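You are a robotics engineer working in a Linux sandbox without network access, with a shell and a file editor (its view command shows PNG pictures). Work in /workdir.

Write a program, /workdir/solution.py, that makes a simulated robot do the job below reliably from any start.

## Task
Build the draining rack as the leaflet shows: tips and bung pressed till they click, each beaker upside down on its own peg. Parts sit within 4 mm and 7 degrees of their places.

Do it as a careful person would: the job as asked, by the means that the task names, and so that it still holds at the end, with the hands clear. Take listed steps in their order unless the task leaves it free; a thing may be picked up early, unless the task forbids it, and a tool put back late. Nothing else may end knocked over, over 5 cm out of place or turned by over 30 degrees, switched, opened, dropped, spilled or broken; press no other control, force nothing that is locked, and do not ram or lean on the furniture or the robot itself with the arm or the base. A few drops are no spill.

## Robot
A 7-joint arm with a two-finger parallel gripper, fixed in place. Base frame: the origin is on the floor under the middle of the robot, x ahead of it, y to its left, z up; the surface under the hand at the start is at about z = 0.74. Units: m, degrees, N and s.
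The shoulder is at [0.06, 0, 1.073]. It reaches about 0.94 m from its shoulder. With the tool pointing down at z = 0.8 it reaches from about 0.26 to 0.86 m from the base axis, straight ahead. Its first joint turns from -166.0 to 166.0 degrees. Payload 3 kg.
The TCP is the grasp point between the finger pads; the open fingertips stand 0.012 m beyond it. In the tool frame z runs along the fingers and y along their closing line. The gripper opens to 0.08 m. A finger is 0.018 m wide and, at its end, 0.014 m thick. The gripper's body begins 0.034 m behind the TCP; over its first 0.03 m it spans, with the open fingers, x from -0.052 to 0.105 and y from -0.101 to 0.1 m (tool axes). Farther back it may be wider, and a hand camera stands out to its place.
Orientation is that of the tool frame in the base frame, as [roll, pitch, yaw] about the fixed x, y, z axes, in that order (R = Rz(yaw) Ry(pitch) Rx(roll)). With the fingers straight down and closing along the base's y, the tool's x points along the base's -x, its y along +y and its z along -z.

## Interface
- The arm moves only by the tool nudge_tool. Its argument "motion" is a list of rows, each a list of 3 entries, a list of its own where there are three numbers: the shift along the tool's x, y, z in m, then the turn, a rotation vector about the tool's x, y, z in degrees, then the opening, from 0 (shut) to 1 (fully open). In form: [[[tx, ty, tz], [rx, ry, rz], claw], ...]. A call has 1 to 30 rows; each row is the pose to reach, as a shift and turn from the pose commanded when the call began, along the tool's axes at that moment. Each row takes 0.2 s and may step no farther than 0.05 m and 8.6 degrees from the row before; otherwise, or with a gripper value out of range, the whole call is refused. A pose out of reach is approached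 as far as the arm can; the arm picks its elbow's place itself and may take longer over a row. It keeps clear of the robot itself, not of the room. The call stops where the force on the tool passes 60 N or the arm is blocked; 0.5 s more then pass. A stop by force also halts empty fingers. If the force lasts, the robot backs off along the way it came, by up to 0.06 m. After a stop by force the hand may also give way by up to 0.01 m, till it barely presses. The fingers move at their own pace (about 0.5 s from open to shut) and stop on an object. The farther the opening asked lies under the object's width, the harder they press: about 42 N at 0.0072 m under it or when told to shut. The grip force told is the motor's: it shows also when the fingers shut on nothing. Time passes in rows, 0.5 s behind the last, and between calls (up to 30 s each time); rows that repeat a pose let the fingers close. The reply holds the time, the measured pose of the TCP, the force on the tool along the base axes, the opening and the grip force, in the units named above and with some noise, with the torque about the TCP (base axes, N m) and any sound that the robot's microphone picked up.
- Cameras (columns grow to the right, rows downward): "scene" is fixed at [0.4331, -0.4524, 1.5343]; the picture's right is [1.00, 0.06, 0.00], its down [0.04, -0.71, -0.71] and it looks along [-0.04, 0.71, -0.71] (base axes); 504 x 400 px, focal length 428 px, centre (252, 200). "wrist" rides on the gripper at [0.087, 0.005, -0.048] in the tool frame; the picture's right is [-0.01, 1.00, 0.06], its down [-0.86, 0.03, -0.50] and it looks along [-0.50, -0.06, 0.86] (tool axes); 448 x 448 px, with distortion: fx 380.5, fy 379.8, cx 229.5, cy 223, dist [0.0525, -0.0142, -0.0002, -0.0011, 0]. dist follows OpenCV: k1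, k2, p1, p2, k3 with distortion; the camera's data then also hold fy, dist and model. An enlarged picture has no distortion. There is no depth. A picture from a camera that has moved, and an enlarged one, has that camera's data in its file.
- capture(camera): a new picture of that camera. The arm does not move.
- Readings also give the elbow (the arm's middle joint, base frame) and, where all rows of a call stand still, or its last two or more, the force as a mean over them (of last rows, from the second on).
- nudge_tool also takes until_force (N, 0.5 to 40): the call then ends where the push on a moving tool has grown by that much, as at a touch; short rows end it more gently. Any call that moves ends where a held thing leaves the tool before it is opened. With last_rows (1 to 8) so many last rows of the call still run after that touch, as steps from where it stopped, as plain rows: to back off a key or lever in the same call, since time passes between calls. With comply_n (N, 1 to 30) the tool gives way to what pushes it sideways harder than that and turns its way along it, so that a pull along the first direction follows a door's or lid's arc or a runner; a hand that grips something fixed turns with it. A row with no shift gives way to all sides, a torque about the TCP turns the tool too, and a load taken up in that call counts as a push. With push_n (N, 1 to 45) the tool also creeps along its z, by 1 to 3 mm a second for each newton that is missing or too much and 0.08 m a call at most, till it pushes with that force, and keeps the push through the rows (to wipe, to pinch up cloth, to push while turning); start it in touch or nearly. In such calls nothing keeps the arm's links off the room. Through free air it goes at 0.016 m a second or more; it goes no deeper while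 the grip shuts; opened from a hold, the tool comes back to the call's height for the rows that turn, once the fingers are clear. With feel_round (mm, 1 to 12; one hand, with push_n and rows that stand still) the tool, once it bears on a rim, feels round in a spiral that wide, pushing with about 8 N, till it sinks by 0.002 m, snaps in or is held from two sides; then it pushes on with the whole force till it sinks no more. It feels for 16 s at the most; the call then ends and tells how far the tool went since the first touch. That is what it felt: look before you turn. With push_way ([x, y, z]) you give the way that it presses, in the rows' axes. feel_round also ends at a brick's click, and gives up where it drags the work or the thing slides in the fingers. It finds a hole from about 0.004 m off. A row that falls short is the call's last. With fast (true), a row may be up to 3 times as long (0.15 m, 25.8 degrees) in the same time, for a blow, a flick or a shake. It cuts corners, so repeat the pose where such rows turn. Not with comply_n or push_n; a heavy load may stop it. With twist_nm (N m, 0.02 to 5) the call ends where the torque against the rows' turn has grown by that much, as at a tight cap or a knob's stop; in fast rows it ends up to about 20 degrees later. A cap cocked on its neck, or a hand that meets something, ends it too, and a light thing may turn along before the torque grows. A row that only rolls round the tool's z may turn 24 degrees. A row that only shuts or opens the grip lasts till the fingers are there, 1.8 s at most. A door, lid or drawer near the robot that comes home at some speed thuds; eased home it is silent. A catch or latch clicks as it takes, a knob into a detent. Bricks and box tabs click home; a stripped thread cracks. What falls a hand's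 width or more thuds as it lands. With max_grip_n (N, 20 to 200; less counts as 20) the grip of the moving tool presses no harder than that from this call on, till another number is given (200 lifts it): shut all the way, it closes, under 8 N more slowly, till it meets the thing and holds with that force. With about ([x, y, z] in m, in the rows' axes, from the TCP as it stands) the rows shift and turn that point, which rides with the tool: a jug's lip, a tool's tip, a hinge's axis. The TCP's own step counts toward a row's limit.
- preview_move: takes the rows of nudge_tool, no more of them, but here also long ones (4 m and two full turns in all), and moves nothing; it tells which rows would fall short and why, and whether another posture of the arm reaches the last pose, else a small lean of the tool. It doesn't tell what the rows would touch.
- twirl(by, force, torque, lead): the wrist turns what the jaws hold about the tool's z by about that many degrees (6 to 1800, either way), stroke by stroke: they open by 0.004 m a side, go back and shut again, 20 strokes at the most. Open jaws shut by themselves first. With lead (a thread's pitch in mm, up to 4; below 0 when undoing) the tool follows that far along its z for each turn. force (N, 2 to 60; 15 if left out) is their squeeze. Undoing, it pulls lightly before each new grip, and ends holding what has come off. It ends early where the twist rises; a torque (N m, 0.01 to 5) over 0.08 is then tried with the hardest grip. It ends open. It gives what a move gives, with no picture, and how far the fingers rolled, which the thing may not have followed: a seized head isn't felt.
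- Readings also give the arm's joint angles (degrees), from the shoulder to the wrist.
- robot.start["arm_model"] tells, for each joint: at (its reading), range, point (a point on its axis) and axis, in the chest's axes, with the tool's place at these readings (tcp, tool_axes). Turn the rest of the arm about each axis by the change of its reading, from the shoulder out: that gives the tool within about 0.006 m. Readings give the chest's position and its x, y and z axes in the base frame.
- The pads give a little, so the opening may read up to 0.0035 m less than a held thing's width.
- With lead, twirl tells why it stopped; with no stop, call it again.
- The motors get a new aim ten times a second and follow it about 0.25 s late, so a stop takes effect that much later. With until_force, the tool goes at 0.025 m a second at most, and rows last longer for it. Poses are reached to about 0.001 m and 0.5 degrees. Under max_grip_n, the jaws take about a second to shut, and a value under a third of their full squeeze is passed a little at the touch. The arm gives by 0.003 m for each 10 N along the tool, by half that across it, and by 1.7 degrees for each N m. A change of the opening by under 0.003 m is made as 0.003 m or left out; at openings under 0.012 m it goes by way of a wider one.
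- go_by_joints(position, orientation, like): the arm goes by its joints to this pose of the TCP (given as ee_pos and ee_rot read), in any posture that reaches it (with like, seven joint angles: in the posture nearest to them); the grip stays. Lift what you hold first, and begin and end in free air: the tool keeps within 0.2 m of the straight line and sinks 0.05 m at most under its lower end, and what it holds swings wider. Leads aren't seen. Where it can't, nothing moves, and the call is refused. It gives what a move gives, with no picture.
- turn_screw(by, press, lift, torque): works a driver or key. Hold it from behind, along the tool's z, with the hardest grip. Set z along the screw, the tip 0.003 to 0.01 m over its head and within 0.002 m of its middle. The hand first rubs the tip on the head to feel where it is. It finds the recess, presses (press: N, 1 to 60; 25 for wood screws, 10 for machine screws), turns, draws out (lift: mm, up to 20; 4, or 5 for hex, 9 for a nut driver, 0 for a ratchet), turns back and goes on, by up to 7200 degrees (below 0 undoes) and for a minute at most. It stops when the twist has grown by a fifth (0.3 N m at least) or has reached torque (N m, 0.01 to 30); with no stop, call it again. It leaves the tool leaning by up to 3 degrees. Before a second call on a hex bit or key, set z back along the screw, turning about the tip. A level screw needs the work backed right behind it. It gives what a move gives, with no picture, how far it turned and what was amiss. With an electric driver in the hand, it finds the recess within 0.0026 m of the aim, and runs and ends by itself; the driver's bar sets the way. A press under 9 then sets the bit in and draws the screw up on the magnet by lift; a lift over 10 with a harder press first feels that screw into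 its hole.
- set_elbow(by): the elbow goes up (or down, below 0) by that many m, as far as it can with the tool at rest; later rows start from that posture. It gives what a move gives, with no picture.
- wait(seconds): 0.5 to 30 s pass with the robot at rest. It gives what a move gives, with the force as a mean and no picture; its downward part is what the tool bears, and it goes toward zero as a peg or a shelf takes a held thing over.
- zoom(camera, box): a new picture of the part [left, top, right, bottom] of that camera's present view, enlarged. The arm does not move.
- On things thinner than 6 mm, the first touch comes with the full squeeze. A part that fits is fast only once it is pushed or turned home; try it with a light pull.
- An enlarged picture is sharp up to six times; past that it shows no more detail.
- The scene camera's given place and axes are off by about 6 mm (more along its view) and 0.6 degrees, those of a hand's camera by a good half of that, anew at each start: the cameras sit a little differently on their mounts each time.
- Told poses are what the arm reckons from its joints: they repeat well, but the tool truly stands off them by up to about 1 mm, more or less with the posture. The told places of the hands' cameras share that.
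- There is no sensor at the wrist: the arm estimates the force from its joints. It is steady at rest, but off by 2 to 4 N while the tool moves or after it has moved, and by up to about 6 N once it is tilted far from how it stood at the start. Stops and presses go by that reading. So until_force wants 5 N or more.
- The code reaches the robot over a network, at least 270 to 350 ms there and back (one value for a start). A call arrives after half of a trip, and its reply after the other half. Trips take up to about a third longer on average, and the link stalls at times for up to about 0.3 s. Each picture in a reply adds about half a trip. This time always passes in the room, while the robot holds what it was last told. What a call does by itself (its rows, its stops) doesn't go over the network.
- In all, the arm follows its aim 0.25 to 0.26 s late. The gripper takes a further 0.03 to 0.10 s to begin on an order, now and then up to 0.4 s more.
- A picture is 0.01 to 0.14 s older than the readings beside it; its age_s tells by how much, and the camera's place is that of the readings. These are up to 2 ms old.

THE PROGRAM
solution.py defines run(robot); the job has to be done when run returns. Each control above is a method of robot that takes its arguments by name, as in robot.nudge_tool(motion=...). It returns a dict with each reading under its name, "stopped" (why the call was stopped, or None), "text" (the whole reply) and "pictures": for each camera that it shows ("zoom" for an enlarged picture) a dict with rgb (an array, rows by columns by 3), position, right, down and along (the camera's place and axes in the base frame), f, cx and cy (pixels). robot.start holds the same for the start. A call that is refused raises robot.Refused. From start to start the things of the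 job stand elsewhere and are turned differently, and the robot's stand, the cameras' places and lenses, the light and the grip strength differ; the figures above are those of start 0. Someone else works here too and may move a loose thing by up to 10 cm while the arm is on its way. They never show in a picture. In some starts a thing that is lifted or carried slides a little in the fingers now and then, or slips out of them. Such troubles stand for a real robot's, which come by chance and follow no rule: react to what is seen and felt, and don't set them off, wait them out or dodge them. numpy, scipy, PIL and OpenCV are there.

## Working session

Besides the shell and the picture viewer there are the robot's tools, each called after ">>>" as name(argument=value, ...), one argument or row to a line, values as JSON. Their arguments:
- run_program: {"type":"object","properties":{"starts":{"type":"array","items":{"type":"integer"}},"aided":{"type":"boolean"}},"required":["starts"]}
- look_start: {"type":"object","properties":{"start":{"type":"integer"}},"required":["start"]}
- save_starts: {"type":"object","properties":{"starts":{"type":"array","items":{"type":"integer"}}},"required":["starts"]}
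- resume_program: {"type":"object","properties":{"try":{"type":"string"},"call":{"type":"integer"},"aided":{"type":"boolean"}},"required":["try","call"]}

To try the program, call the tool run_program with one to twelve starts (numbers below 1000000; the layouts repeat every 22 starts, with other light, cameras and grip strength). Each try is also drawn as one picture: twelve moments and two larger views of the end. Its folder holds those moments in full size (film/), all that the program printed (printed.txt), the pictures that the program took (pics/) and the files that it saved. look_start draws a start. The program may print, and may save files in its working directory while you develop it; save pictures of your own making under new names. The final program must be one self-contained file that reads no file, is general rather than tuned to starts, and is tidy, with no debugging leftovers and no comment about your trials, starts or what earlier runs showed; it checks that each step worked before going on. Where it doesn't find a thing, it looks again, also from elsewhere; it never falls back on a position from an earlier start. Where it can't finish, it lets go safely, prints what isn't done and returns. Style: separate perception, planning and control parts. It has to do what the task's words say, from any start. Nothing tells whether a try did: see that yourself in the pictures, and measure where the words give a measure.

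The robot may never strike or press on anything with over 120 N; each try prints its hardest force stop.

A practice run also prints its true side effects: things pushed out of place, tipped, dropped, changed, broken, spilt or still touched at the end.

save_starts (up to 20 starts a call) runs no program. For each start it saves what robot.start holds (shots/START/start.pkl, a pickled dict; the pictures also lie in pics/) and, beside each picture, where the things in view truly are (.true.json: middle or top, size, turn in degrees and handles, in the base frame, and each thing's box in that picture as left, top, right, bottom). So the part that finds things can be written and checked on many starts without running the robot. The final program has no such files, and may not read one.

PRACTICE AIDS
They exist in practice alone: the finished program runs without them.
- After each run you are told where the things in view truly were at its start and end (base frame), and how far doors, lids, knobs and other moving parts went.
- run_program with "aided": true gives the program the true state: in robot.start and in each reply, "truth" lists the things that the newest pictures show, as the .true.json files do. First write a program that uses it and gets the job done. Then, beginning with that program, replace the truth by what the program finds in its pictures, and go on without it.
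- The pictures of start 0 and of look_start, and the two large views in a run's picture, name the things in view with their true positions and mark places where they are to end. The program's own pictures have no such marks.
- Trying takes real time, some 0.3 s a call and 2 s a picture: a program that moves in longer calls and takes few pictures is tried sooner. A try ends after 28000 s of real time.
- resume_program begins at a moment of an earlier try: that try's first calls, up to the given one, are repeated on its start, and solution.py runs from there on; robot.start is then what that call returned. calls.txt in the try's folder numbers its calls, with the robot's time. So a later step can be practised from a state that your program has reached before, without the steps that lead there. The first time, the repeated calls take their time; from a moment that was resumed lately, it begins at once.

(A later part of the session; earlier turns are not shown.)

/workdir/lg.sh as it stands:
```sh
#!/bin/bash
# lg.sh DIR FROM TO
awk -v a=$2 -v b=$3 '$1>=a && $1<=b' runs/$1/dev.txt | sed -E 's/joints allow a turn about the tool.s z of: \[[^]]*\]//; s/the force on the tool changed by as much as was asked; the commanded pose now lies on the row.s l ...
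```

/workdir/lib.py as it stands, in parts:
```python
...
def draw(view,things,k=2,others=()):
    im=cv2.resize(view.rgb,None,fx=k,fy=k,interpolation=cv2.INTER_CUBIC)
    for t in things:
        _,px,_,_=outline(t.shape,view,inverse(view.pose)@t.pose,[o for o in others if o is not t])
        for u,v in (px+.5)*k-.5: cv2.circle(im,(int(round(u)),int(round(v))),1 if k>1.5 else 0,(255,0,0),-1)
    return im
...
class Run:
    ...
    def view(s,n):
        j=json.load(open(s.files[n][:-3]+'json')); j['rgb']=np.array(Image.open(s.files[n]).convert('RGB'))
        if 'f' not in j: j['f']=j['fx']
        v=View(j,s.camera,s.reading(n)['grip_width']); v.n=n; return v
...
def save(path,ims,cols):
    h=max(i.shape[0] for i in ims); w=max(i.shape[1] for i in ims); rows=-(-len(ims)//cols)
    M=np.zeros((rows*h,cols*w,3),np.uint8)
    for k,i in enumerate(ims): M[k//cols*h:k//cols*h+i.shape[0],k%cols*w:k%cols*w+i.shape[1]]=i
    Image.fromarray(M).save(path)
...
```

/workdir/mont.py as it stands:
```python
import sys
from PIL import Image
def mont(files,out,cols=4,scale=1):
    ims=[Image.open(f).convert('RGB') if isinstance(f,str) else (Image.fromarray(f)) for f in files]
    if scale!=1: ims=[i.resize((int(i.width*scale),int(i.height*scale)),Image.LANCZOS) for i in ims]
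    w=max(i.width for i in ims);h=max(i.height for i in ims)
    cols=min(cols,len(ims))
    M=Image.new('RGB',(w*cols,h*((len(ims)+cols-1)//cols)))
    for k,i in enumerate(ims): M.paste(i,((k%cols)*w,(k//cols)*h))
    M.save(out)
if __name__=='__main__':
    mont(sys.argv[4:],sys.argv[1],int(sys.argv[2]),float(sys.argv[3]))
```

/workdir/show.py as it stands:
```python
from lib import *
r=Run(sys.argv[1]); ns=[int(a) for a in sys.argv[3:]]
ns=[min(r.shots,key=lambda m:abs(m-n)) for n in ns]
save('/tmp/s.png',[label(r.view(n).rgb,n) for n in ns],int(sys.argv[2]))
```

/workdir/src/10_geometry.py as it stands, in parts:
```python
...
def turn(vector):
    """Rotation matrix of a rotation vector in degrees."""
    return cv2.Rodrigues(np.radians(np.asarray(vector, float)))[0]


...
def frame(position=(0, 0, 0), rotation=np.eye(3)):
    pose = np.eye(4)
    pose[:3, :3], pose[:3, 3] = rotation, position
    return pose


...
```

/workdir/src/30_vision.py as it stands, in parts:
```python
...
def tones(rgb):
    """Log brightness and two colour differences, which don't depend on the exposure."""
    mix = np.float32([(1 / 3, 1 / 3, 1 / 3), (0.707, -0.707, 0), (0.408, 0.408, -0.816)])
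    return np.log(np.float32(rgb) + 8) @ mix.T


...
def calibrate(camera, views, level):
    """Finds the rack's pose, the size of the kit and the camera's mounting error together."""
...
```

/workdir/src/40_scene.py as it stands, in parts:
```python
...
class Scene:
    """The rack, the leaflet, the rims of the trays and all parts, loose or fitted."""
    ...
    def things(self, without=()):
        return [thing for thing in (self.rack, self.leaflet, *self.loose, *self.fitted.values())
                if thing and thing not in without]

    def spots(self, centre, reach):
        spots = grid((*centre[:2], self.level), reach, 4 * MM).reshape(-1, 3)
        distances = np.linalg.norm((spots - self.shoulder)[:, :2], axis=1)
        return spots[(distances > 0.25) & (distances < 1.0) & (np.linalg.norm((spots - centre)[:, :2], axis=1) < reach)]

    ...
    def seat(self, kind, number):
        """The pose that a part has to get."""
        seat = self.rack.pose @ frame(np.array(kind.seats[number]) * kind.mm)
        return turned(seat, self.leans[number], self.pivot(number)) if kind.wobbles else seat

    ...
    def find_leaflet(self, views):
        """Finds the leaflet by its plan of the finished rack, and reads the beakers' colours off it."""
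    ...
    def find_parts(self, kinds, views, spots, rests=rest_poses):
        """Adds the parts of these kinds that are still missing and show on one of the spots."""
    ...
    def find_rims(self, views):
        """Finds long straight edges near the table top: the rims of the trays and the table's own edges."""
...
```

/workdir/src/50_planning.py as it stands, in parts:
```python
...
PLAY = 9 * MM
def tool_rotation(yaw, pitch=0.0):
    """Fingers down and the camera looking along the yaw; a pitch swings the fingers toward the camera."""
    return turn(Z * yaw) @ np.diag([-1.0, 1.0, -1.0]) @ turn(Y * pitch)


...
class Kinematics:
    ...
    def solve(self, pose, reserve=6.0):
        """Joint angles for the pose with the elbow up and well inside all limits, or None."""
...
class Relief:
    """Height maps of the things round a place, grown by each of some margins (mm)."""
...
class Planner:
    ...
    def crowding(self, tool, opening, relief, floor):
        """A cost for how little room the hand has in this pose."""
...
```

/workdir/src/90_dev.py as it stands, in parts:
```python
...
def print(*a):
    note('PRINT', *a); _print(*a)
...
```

```bash
cd /workdir && ./lg.sh 013_start2 283 302 | cut -c1-170 | tail -22; cat lg.sh | tail -1; python3 show.py 013_start2 3 286 288 299 302 300 308
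```

```text
284 > nudge 7 t540 [610.6 201. 905.2] F [0.6 -0.5 -0.7] w22.7 g0 j3 2
286 > nudge 14 t544 [643.4 199.1 967.5] F [1.6 -1.5 -0.9] w22.7 g0 j3 11
287 rack [0.3 0.2 -0.2] [-0. -0. -0.] q 0.68 s 1.20
287 update peg True 2 [-0.8 -0.7 0.4] [-0.6 0.4 -0.3] q 0.61 z 26.5 tilt 0.4
287 TOP PRESS (np.float64(0.0002235583585268024), np.float64(0.00928738242428609), np.float64(0.24157513205558528)) False
288 > nudge 2 t546 [643.4 199.1 967.3] F [1.6 -1.4 -0.9] w0.0 g48 j3 11
289 > nudge 23 t552 [610.7 201.1 882. ] F [0.3 -1.1 2.8] w0.0 g48 j3 -7
290 > nudge 8 {'until_force': 7} t554 [611.8 201. 867.3] F [0.7 -0.4 3.5] w0.0 g47 j3 -7 stopped in row 7: TOUCH
291 > nudge 3 t556 [612.2 201.4 867.2] F [0.4 -0.9 13.7] w0.0 g47 j3 -7
292 > nudge 3 t557 [612.8 201.8 867.3] F [0.9 -0.8 24.1] w0.0 g47 j3 -7
293 > nudge 3 t559 [614. 200.9 866. ] F [1. -0.9 32. ] w0.0 g48 j3 -7
294 > nudge 3 t560 [611.8 200.7 860.3] F [1.5 -1. 34.8] w0.0 g47 j3 -7
295 > nudge 3 t561 [611.8 200.8 858.5] F [-0.7 -1.9 41.7] w0.0 g47 j3 -7
296 > nudge 3 t563 [611.8 200.8 858.4] F [-5. -3.4 52. ] w0.0 g48 j3 -7
297 > nudge 5 t565 [610.6 200.4 858.4] F [1.6 -0.8 2.6] w0.0 g47 j3 -7
298 > nudge 5 t567 [610.5 200.6 898.5] F [1.1 -1.8 0.3] w0.0 g47 j3 -7
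299 > nudge 2 t568 [610.5 200.6 898.3] F [0.9 -1.6 0.3] w30.0 g0 j3 -7
301 > nudge 15 t572 [624.3 171.1 968.1] F [1.4 -1. 0. ] w30.0 g0 j3 2
302 rack [0.1 -0.3 -0. ] [-0. 0. 0.] q 0.72 s 1.07
302 update peg True 2 [0.3 -0.1 2. ] [0.3 1. 0.3] q 0.34 z 28.5 tilt 1.3
302 unconfirmed peg [612. 201.6 808. ] q 0.30 s 0.99
302 PRINT peg 2: the peg is no longer where it was
awk -v a=$2 -v b=$3 '$1>=a && $1<=b' runs/$1/dev.txt | sed -E 's/joints allow a turn about the tool.s z of: \[[^]]*\]//; s/the force on the tool changed by as much as was asked; the commanded pose now lies on the row.s line, as far along as the tool got/TOUCH/; s/mean force:/mf/; s/the tool went since the first touch/went/; s/stops so far[^N]*N//; s/ +/ /g; s/\[ /[/g'
```

View /tmp/s.png

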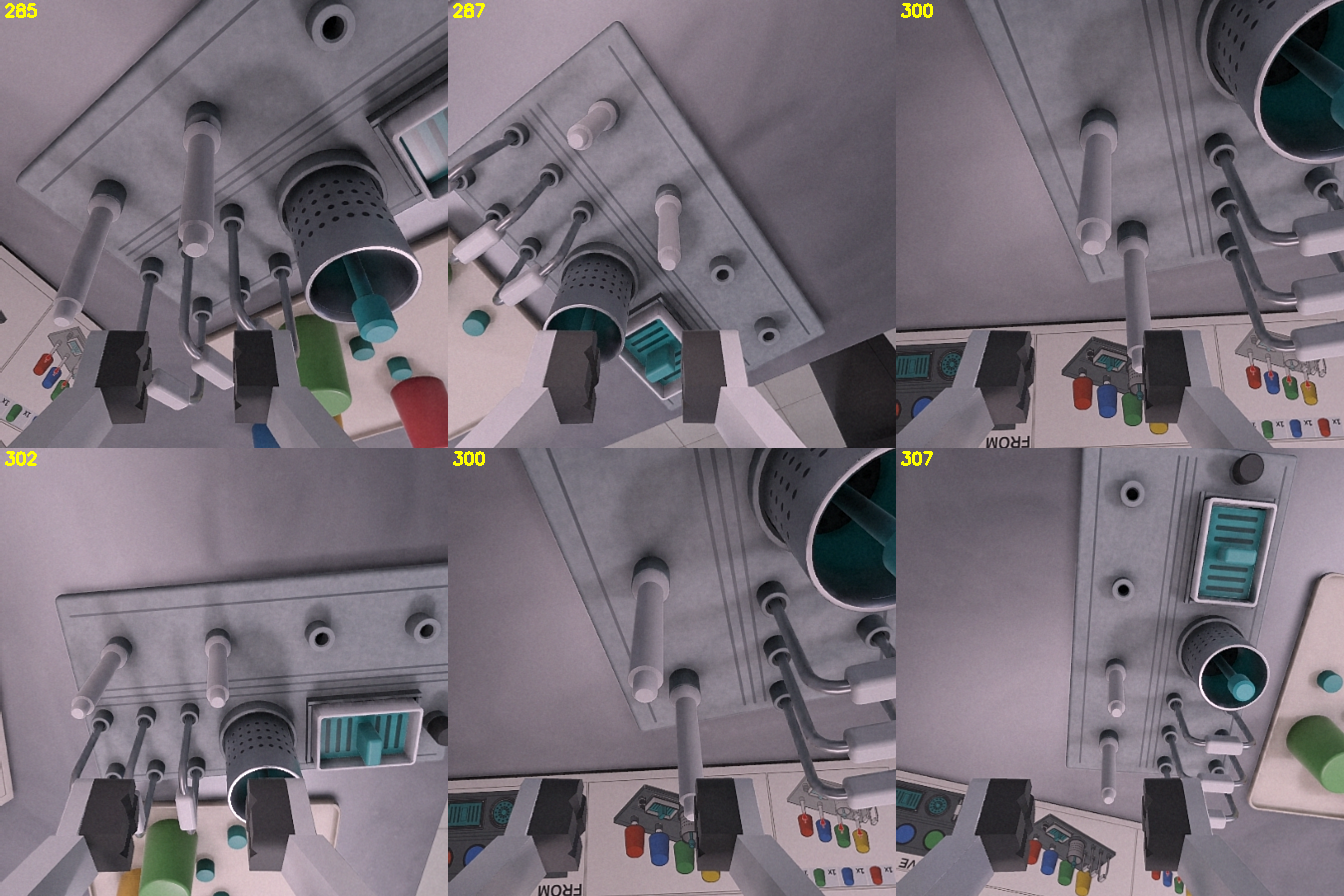

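```bash
cd /workdir && grep -E "found|missing" runs/013_start8/dev.txt | cut -c1-90 | sed -E 's/ +/ /g' | paste - - ; cat > t_room.py <<'E'
from lib import *
import re
r=Run('013_start8')
ok=[n for n in r.shots]
views=[r.view(n) for n in ok]
cam=r.camera
cam.cast=np.median([np.median(tones(view.rgb[view.clear][::7]), axis=0)[1:] for view in views], axis=0)
sc=Scene(*calibrate(cam,views[1:],0.74),r.kin.shoulder); sc.find_leaflet(views[1:15]); sc.find_parts(sc.kinds.values(),views[1:],sc.spots(sc.rack.middle,.65)); sc.find_rims(views[1:15])
pl=Planner(r.kin,cam,sc); part=[p for p in sc.loose if p.kind.name=='dish'][0]; kind=part.kind; goal=sc.seat(kind,0)
others=sc.things([part]); here,there=(Relief(others,0,p[:3,3]) for p in (part.pose,goal))
for hold in kind.holds:
  for pitch in (0,20,-20):
    row=[]
    for flip in (0,180):
      grip=frame(np.array(hold.at)*kind.mm,tool_rotation(hold.yaw+flip,pitch))
      for pose,rel in ((part.pose,here),(goal,there)):
        for spin in (0,180):
          t=pose@frame(rotation=turn(Z*spin))@grip
          row.append('%4.1f%s'%(pl.crowding(t,hold.width*kind.mm+PLAY,rel,sc.level),' ' if r.kin.solve(t) is not None else 'x'))
        row.append('|')
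    print(hold.at,pitch,*row)
save('/tmp/s.png',[draw(v,sc.things(),1) for v in views[1:4]],3)
E
python3 t_room.py
```

```text
 41 found dish [483.3 -21.7 746.8] score 0.67 tilt 0 hue 42	 41 found bung [375. 491.5 747.2] score 0.75 tilt 0 hue 63
 41 found grate [ 492.6 -124.5 751.6] score 0.78 tilt 1 hue -149	 41 found hoop [599.2 -10.6 777.7] score 0.54 tilt 8 hue 57
 41 found hoop [592. -57. 777.5] score 0.59 tilt 8 hue 62	 41 found hoop [436.2 -90.9 774.8] score 0.53 tilt 7 hue 64
 41 found pot [428. 665.9 770.5] score 0.39 tilt 7 hue 68	 41 found insert [ 612.5 -170.1 786.2] score 0.47 tilt 3 hue -151
 41 found peg [689.2 -25.8 782. ] score 0.59 tilt 0 hue 41	 41 found peg [ 657.4 -156.5 783. ] score 0.53 tilt 0 hue 28
 41 found peg [683.3 11.4 782.7] score 0.58 tilt 0 hue 27	 41 found peg [ 666.3 -100.8 782.5] score 0.53 tilt 1 hue 52
 41 found tip [331.9 523.7 742.3] score 0.74 tilt 4 hue -156	 41 found tip [421.1 579.7 742.4] score 0.65 tilt 4 hue -157
 41 found tip [325.1 663.1 741.9] score 0.77 tilt 4 hue -155	 41 found tip [322.4 610.8 742.8] score 0.71 tilt 5 hue -155
 41 found beaker [460.9 532.1 768.7] score 0.74 tilt 1 hue 77	 41 found beaker [546.8 507.8 768.3] score 0.70 tilt 1 hue 31
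 41 found beaker [533.1 672.2 766.9] score 0.61 tilt 1 hue 137	 41 found beaker [546.3 596.8 768.5] score 0.64 tilt 1 hue -123
 41 missing [] level 731.6 scale 0.944 [ 42.5 -116. 146.6 81.4]	
(0, 0, 25) 0  infx  infx |  2.3x  2.3  |  infx  infx |  2.3   2.3x |
(0, 0, 25) 20  inf   inf  |  4.6   4.6  |  inf   inf  |  4.6   4.6  |
(0, 0, 25) -20  inf   infx | 10.0x  4.6  |  infx  inf  |  4.6  10.0x |
(14, 0, 25) 0  infx  infx |  2.3x  2.3  |  infx  infx |  2.3   2.3x |
(14, 0, 25) 20  inf   inf  |  4.6   4.6  |  inf   inf  |  4.6   4.6  |
(14, 0, 25) -20  inf   infx |  infx  5.3  |  infx  inf  |  4.6   infx |
(28, 0, 25) 0  infx  infx |  2.3   2.3  |  infx  infx |  2.3   2.3x |
(28, 0, 25) 20  inf   inf  |  4.6   4.6  |  inf   inf  |  4.6   4.6  |
(28, 0, 25) -20  inf   infx |  infx  6.8  |  infx  inf  |  4.6   infx |
(40.6, 0, 25) 0  infx  infx |  2.3   inf  |  infx  infx |  2.3   inf  |
(40.6, 0, 25) 20  infx  inf  |  4.6   infx |  inf   infx |  4.6x  inf  |
(40.6, 0, 25) -20  inf   infx |  4.6x  inf  |  infx  inf  |  8.6   infx |
(40.6, -12, 25) 0  infx  infx |  2.3   inf  |  infx  infx |  2.3   inf  |
(40.6, -12, 25) 20  infx  inf  |  4.6   infx |  inf   infx |  4.6x  inf  |
(40.6, -12, 25) -20  inf   infx |  4.6x  inf  |  infx  inf  | 10.0   infx |
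(40.6, 12, 25) 0  infx  infx |  2.3   inf  |  infx  infx |  2.3   inf  |
(40.6, 12, 25) 20  infx  inf  |  4.6   infx |  inf   infx |  4.6x  inf  |
(40.6, 12, 25) -20  inf   infx |  4.6x  inf  |  infx  inf  |  6.8   infx |
(0, 26.6, 25) 0  infx  infx |  2.3x  2.3  |  infx  infx |  2.3   2.3x |
(0, 26.6, 25) 20  inf   inf  |  4.6   4.6  |  inf   inf  |  4.6   4.6  |
(0, 26.6, 25) -20  inf   infx | 10.0x  4.6  |  infx  inf  |  4.6  10.0x |
(-26, 26.6, 25) 0  infx  infx |  2.3x  2.3  |  infx  inf  |  2.3   2.3x |
(-26, 26.6, 25) 20  inf   inf  |  4.6   4.6  |  inf   inf  |  4.6   4.6  |
(-26, 26.6, 25) -20  inf   infx |  infx  4.6  |  infx  inf  |  6.8   infx |
(26, 26.6, 25) 0  infx  infx |  2.3   2.3  |  infx  infx |  2.3   2.3x |
(26, 26.6, 25) 20  inf   inf  |  4.6   4.6  |  inf   inf  |  4.6   4.6  |
(26, 26.6, 25) -20  inf   infx |  infx  6.8  |  infx  inf  |  4.6   infx |
```

```bash
cd /workdir && ls && wc -l src/*.py && cat src/10_*.py src/20_*.py
```

```text
build.py
cal0.py
cal4.pkl
cals.pkl
cals2.pkl
col0.py
hands.py
kin0.py
leaf0.py
leaf1.py
lg.sh
lib.py
meas2.py
meas_base.py
meas_parts.py
mont.py
pics
probe_lib.py
runs
shapes0.py
shots
show.py
solution.py
src
start0
sub.py
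t_cal.py
t_det.py
t_plan.py
t_rack.py
t_room.py
t_scene.py
vis0.py
  200 src/10_geometry.py
  128 src/20_parts.py
  359 src/30_vision.py
  187 src/40_scene.py
  267 src/50_planning.py
  104 src/60_control.py
  351 src/70_job.py
   67 src/90_dev.py
 1663 total
"""Builds the draining rack in the order of the leaflet.

Perception fits surface models of the parts to the edges in wrist-camera pictures. Planning picks
a grasp that is clear of everything both where a part stands and where it has to go. Control
moves the arm and seats parts by feel. The job at the end ties them together and checks each step.
"""
import itertools
from dataclasses import dataclass, replace
from functools import cached_property

import cv2
import numpy as np
from scipy.optimize import least_squares, linear_sum_assignment
from scipy.spatial import ConvexHull, Delaunay, cKDTree
from scipy.spatial.transform import Rotation

# ======================================================================================
# Geometry
# ======================================================================================

MM = 1e-3
X, Y, Z = np.eye(3)
inverse = np.linalg.inv


def turn(vector):
    """Rotation matrix of a rotation vector in degrees."""
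    return cv2.Rodrigues(np.radians(np.asarray(vector, float)))[0]


def turn_vector(rotation):
    return Rotation.from_matrix(rotation).as_rotvec(degrees=True)


def frame(position=(0, 0, 0), rotation=np.eye(3)):
    pose = np.eye(4)
    pose[:3, :3], pose[:3, 3] = rotation, position
    return pose


def apply(pose, points):
    return np.asarray(points) @ pose[:3, :3].T + pose[:3, 3]


def shifted(pose, offset):
    return frame(offset) @ pose


def turned(pose, vector, pivot=None):
    """The pose turned by a rotation vector about a pivot, by default its own origin."""
    pivot = pose[:3, 3] if pivot is None else pivot
    return frame(pivot, turn(vector)) @ frame(-pivot) @ pose


def unit(vectors):
    return vectors / np.maximum(np.linalg.norm(vectors, axis=-1, keepdims=True), 1e-12)


def heading(vector):
    return np.degrees(np.arctan2(vector[1], vector[0]))


def toward(angle):
    return np.array([np.cos(np.radians(angle)), np.sin(np.radians(angle)), 0.0])


def wrapped(angle, period=360.0):
    return (angle + period / 2) % period - period / 2


def angle_between(a, b):
    return np.degrees(np.arccos(np.clip(unit(a) @ unit(b), -1, 1)))


def gap(a, b):
    """Distance of two points as seen from above."""
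    return float(np.hypot(a[0] - b[0], a[1] - b[1]))


def between(a, b, share):
    return frame(a[:3, 3] + share * (b - a)[:3, 3], a[:3, :3] @ turn(share * turn_vector(a[:3, :3].T @ b[:3, :3])))


def difference(a, b):
    """Distance and angle between two poses."""
    return np.linalg.norm((a - b)[:3, 3]), np.linalg.norm(turn_vector(a[:3, :3].T @ b[:3, :3]))


def grid(centre, reach, step):
    """A level square of points round the centre."""
    x, y = np.meshgrid(*[np.arange(-reach, reach + step / 2, step)] * 2)
    return np.dstack([x, y, 0 * x]) + centre


class Piece:
    """A profile of (radius, height, shows as an edge), in mm, swept round a point or a rectangle."""

    def __init__(self, profile, core=(0, 0), at=(0, 0, 0), rotation=np.eye(3), facets=6):
        profile = np.array(profile, float)
        angles = np.concatenate([np.linspace(q, q + 1, facets + 1) for q in range(4)]) * np.pi / 2
        corners = np.repeat([(1, 1), (-1, 1), (-1, -1), (1, -1)], facets + 1, axis=0) * core
        rims = corners + profile[:, None, :1] * np.c_[np.cos(angles), np.sin(angles)]
        rims[profile[:, 0] == 0] = 0
        grid = np.dstack([rims, np.repeat(profile[:, 1:2], len(angles), axis=1)])
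        middles = (angles + np.append(angles[1:], 2 * np.pi)) / 2
        outward, upward = np.diff(profile[:, :2], axis=0).T[:, :, None]
        normals = np.dstack([upward * np.cos(middles), upward * np.sin(middles), -outward + 0 * middles])
        self.grid = (grid @ rotation.T + at) * MM
        self.normals = unit(normals) @ rotation.T
        self.sharp = profile[:, 2] > 0

    def faces(self):
        here, beside = self.grid, np.roll(self.grid, -1, axis=1)
        quads = np.stack([here[:-1], beside[:-1], beside[1:], here[1:]], axis=2).reshape(-1, 4, 3)
        real = np.linalg.norm(np.cross(quads[:, 2] - quads[:, 0], quads[:, 3] - quads[:, 1]), axis=1) > 1e-9
        return quads[real], self.normals.reshape(-1, 3)[real]

    def edges(self):
        """Rows of start, end, the normals of both neighbouring faces, and whether the edge is sharp."""
        padded = np.concatenate([self.normals[:1], self.normals, self.normals[-1:]])
        sharp = np.broadcast_to(self.sharp[:, None], self.grid.shape[:2])
        around = np.dstack([self.grid, np.roll(self.grid, -1, axis=1), padded[:-1], padded[1:], sharp])
        along = np.dstack([self.grid[:-1], self.grid[1:], np.roll(self.normals, 1, axis=1), self.normals,
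                           0 * sharp[1:]])
        return np.vstack([around.reshape(-1, 13), along.reshape(-1, 13)])


class Shape:
    """The surface of a rigid thing, with sample points on all lines that can show as edges."""

    def __init__(self, pieces, scale=1.0, spacing=1.5):
        quads, self.normals = (np.concatenate(part) for part in zip(*(p.faces() for p in pieces)))
        self.quads = scale * quads
        edges = np.vstack([p.edges() for p in pieces])
        spans = edges[:, 3:6] - edges[:, :3]
        lengths = np.linalg.norm(spans, axis=1)
        marks = np.arange(spacing * MM / 2, lengths.sum(), spacing * MM)
        index = np.searchsorted(np.cumsum(lengths), marks)
        share = (np.cumsum(lengths)[index] - marks) / lengths[index]
        self.points = scale * (edges[index, 3:6] - share[:, None] * spans[index])
        self.tangents = unit(spans[index])
        self.sides = np.stack([edges[index, 6:9], edges[index, 9:12]])
        self.side_heights = (self.sides * self.points).sum(axis=2)
        self.sharp = edges[index, 12] > 0
        self.low, self.high = self.quads.min(axis=(0, 1)), self.quads.max(axis=(0, 1))
        self.middle, self.radius = (self.low + self.high) / 2, np.linalg.norm(self.high - self.low) / 2
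        self.skin, self.skin_normals = self.surface(300)
        self.usual_outline = len(self.outline(np.array([0.1, 0.1, 0.3]))[0])

    @cached_property
    def hull(self):
        return ConvexHull(self.quads.reshape(-1, 3))

    @cached_property
    def corners(self):
        return self.hull.points[self.hull.vertices]

    @cached_property
    def cloud(self):
        """Surface points about a millimetre apart."""
        return np.float32(self.surface(min(int(2 * self.hull.area / MM ** 2), 150000))[0])

    def encloses(self, points, margin=0.0):
        """Which of the points lie within the convex hull."""
        return np.all(points @ self.hull.equations[:, :3].T + self.hull.equations[:, 3] < margin, axis=1)

    def hides(self, eye, points):
        """Which of the points this surface hides from the eye, all in the shape's own frame."""
        corners, rays = self.quads - eye, points - eye
        heights = np.einsum("ij,ij->i", corners[:, 0], self.normals)
        front = heights < 0
        fences = unit(np.cross(np.roll(corners[front], -1, axis=1), corners[front]))
        inside = np.ones((len(points), front.sum()), bool)
        for side in range(4):
            inside &= rays @ fences[:, side].T >= -1e-9
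        ray, quad = np.nonzero(inside)
        behind = np.einsum("ij,ij->i", rays[ray], self.normals[front][quad]) - heights[front][quad]
        hidden = np.zeros(len(points), bool)
        hidden[ray[behind < -0.15 * MM]] = True
        return hidden

    def outline(self, eye, most=None):
        """Points and tangents of the edges seen from the eye."""
        left, right = self.sides @ eye > self.side_heights
        index = np.flatnonzero((left != right) | (self.sharp & left))
        if most and len(index) > most:
            index = index[np.arange(most) * len(index) // most]
        index = index[~self.hides(eye, self.points[index])]
        return self.points[index], self.tangents[index]

    def surface(self, count):
        """Points spread evenly over the surface, with their normals."""
        random = np.random.default_rng(0)
        triangles = np.concatenate([self.quads[:, [0, 1, 2]], self.quads[:, [0, 2, 3]]])
        areas = np.linalg.norm(np.cross(*(triangles[:, k] - triangles[:, 0] for k in (1, 2))), axis=1)
        index = np.searchsorted(np.cumsum(areas), (np.arange(count) + 0.5) / count * areas.sum())
        points = np.einsum("ij,ijk->ik", random.dirichlet(np.ones(3), count), triangles[index])
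        return points, np.tile(self.normals, (2, 1))[index]


# ======================================================================================
# The parts, in mm at nominal size, with z up from each part's foot
# ======================================================================================

PEG_SOCKETS = [(x, 46) for x in (-117, -39, 39, 117)]
HOOP_SOCKETS = [(x, y) for x in (-142, -105, -68) for y in (-16, -72)]
PANEL_DISCS = [(x, 62) for x in (-44.4, -14.8, 14.8, 44.4)]
PEG_PIVOT, PEG_PLAY = 24, 3.5
LEAFLET_SLOPE, LEAFLET_FOOT = 60, 5 * MM


def rounded(radius, height, fillet, sharp=0):
    """Profile of a rounded upper corner and the flat top inside it."""
    return [(radius, height - fillet, 0), (radius - 0.29 * fillet, height - 0.29 * fillet, sharp),
            (radius - fillet + 0.01, height, 0), (0, height, 0)]


def socket(at, outer, top, bore, chamfer, **form):
    profile = [(outer, 16, 0), (outer, top, 1), (bore + chamfer, top, 0), (bore, top - chamfer, 1), (bore, 16, 0)]
    return Piece(profile, at=(*at, 0), **form)


def stripe(radius, core, at, facets=1):
    return Piece([(radius, 0, 1), (0, 0, 0)], core, at, facets=facets)


def wire(path, radius):
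    """Round rods from corner to corner of a path in the y-z plane."""
    return [Piece([(radius, 0, 0), (radius, np.hypot(y1 - y0, z1 - z0), 0)], at=(0, y0, z0), facets=4,
                  rotation=turn(-X * heading((z1 - z0, y1 - y0))))
            for (y0, z0), (y1, z1) in zip(path, path[1:])]


RACK = [
    Piece([(3, 0, 0), *rounded(3, 16, 3)], core=(157, 87), facets=2),
    *(socket(at, 9.83, 31.8, 4.86, 0.8) for at in PEG_SOCKETS),
    *(socket(at, 7.86, 29.9, 3.54, 1.7) for at in HOOP_SOCKETS),
    socket((-12, -44), 33.3, 29.9, 28.75, 1.8, facets=10),
    socket((78, -44), 4.1, 24, 0.1, 1.5, core=(42.7, 28.7), facets=1),
    socket((143, -44), 10.35, 24.7, 5.33, 0.8),
    *(stripe(0.94, (149.5, 0), (0, y, 16.35)) for y in (-80.15, -4.5, 2.7, 9.9, 74.8))]
PANEL = [stripe(0.1, (60.7, 34.2), (0, 44.8, 0.05)), *(stripe(8.5, (0, 0), (*at, 0.1), 4) for at in PANEL_DISCS)]
LEAFLET = [stripe(0.1, (210, 148.5), (-126.2, 148.5, 0)), *PANEL]
DISH = [Piece([(0, 0, 0), (1.5, 0, 0), (3, 1.8, 0), (3, 24.1, 1), (0.4, 24.1, 1), (0.4, 3, 0), (0, 3, 0)],
              core=(38.9, 24.9), facets=2)]
BUNG = [Piece([(0, 0, 0), (3.6, 0, 0), (5.1, 1.5, 0), (5.1, 6.3, 0), (8.9, 6.3, 0), (10.44, 7.8, 0),
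               (10.44, 22.2, 0), (9.07, 23.65, 1), (0, 23.65, 0)])]
GRATE = [
    Piece([(0, 0, 0), (0.01, 0, 0), (1, 1, 0), *rounded(1, 7.7, 1, 1)], core=(36.6, 22.3), facets=1),
    Piece([(2.5, 7.7, 0), *rounded(2.5, 36, 2.5)], core=(3.3, 10), facets=2),
    *(stripe(1.88, (0, 15.4), (side * (11.67 + 9 * k), 0, 8.35), 2) for side in (1, -1) for k in range(3))]
HOOP = [
    Piece([(0, 78.9, 0), (0.01, 78.9, 0), (1.8, 79.6, 0), (2.5, 81.4, 0), *rounded(2.5, 91.9, 2.5)],
          core=(3.5, 12.5), facets=2),
    *wire([(-28, 0), (-28, 75), (-26.3, 80.6), (-22.6, 83.9), (-18, 85), (18, 85), (22.6, 83.9), (26.3, 80.6),
           (28, 75), (28, 0)], 2.95)]
POT = [Piece([(0, 0, 0), (26, 0, 0), (27.8, 1.8, 0), (27.8, 79.7, 1), (25.9, 79.7, 1), (25.9, 3, 0), (0, 3, 0)],
             facets=10)]
INSERT = [Piece([(0, 0, 0), (22, 0, 0), (23.8, 2, 0), (23.8, 7.1, 1), (3.8, 7.1, 0), (3.8, 84.8, 0), (5.85, 84.8, 0),
                 (7.85, 86.8, 0), (7.85, 101.2, 0), (5.9, 103.2, 0), (0, 103.2, 0)], facets=8)]
PEG = [Piece([(0, 0, 0), (3, 0, 0), (4.5, 1.5, 0), (4.5, 15.3, 0), (9.47, 15.3, 0), (9.47, 18.7, 0), (6.6, 21, 0),
              (6.6, 90.3, 1), (4.55, 90.3, 0), (4.55, 97.7, 0), (3.4, 99.2, 1), (0, 99.2, 0)])]
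TIP = [Piece([(0, 9, 0), (4.9, 9, 0), (4.9, 0, 1), (10.05, 0, 1), *rounded(10.05, 13.6, 1, 1)])]
BEAKER = [Piece([(0, 64.4, 0), (21.7, 64.4, 0), (25.8, 0, 1), (27.75, 0, 1), *rounded(23.7, 67.7, 2, 1)], facets=10)]


@dataclass(frozen=True)
class Hold:
    """Where the TCP goes on a part, the width between the pads, and the turn of their closing line from y."""
    at: tuple
    width: float
    yaw: float = 0
    cost: float = 0


@dataclass(frozen=True, eq=False)
class Kind:
    """A kind of part: its looks, its seats on the rack, how deep it goes in, and how it is held and pressed (N)."""
    name: str
    tint: str
    pieces: list
    seats: list
    depth: float
    holds: list
    round: bool = True
    stands: bool = True
    squeeze: float = 200
    press: float = 0
    clicks: bool = False
    scale: float = 1.0

    @cached_property
    def shape(self):
        return Shape(self.pieces, self.scale)

    @property
    def wobbles(self):
        """Pegs have some play in their sockets, and what is on them leans along."""
        return self.seats[0][:2] in PEG_SOCKETS

    @property
    def mm(self):
        return self.scale * MM


PARTS = [
    Kind("dish", "pale", DISH, [(78, -44, 16)], 8,
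         [*(Hold((x, 0, 25), 55.8, 0, abs(x) / 20) for x in (0, 14, 28)),
          *(Hold((40.6, y, 25), 2.6, 90, 2 + abs(y) / 20) for y in (0, -12, 12)),
          *(Hold((x, 26.6, 25), 2.6, 0, 2 + abs(x) / 20) for x in (0, -26, 26))], round=False, squeeze=25),
    Kind("bung", "dark", BUNG, [(143, -44, 18)], 6.3,
         [Hold((0, 0, 23), 20.9), Hold((0, 0, 27), 20.9, cost=2)], press=54, clicks=True),
    Kind("grate", "teal", GRATE, [(78, -44, 19.8)], 21,
         [Hold((0, 0, 36), 11.6, 90), Hold((0, 0, 37), 25, 0, 1), Hold((0, 7, 38), 11.6, 90, 2),
          Hold((0, 0, 40), 11.6, 90, 2), Hold((4, 0, 40), 25, 0, 3)], round=False),
    Kind("hoop", "grey", HOOP, [(x, -44, 16) for x in (-68, -105, -142)], 14,
         [Hold((0, 0, 86), 12, 90), Hold((0, 0, 92), 12, 90, 1)], round=False, stands=False, press=28),
    Kind("pot", "grey", POT, [(-12, -44, 16.5)], 14,
         [Hold((0, 0, 72), 55.6), Hold((0, 0, 78), 55.6, cost=1), Hold((5, 0, 74), 55.6, cost=4)], squeeze=25),
    Kind("insert", "teal", INSERT, [(-12, -44, 20.8)], 77,
         [Hold((0, 0, 96), 15.7), Hold((0, 0, 101), 15.7, cost=1)]),
    Kind("peg", "pale", PEG, [(*at, 17.2) for at in PEG_SOCKETS], 15.3,
         [Hold((0, 0, 83), 13.2), Hold((0, 0, 90), 13.2, cost=1)], stands=False, press=28),
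    Kind("tip", "teal", TIP, [(*at, 108) for at in PEG_SOCKETS], 9,
         [Hold((0, 0, 15), 20.1), Hold((0, 0, 17.5), 20.1, cost=1), Hold((0, 0, 20), 20.1, cost=3)],
         press=54, clicks=True),
    Kind("beaker", "vivid", BEAKER, [(*at, 57.2) for at in PEG_SOCKETS], 64.4,
         [Hold((0, 0, 58), 50), Hold((0, 0, 66), 49, cost=1), Hold((5, 0, 64), 49, cost=4)], squeeze=20)]
```

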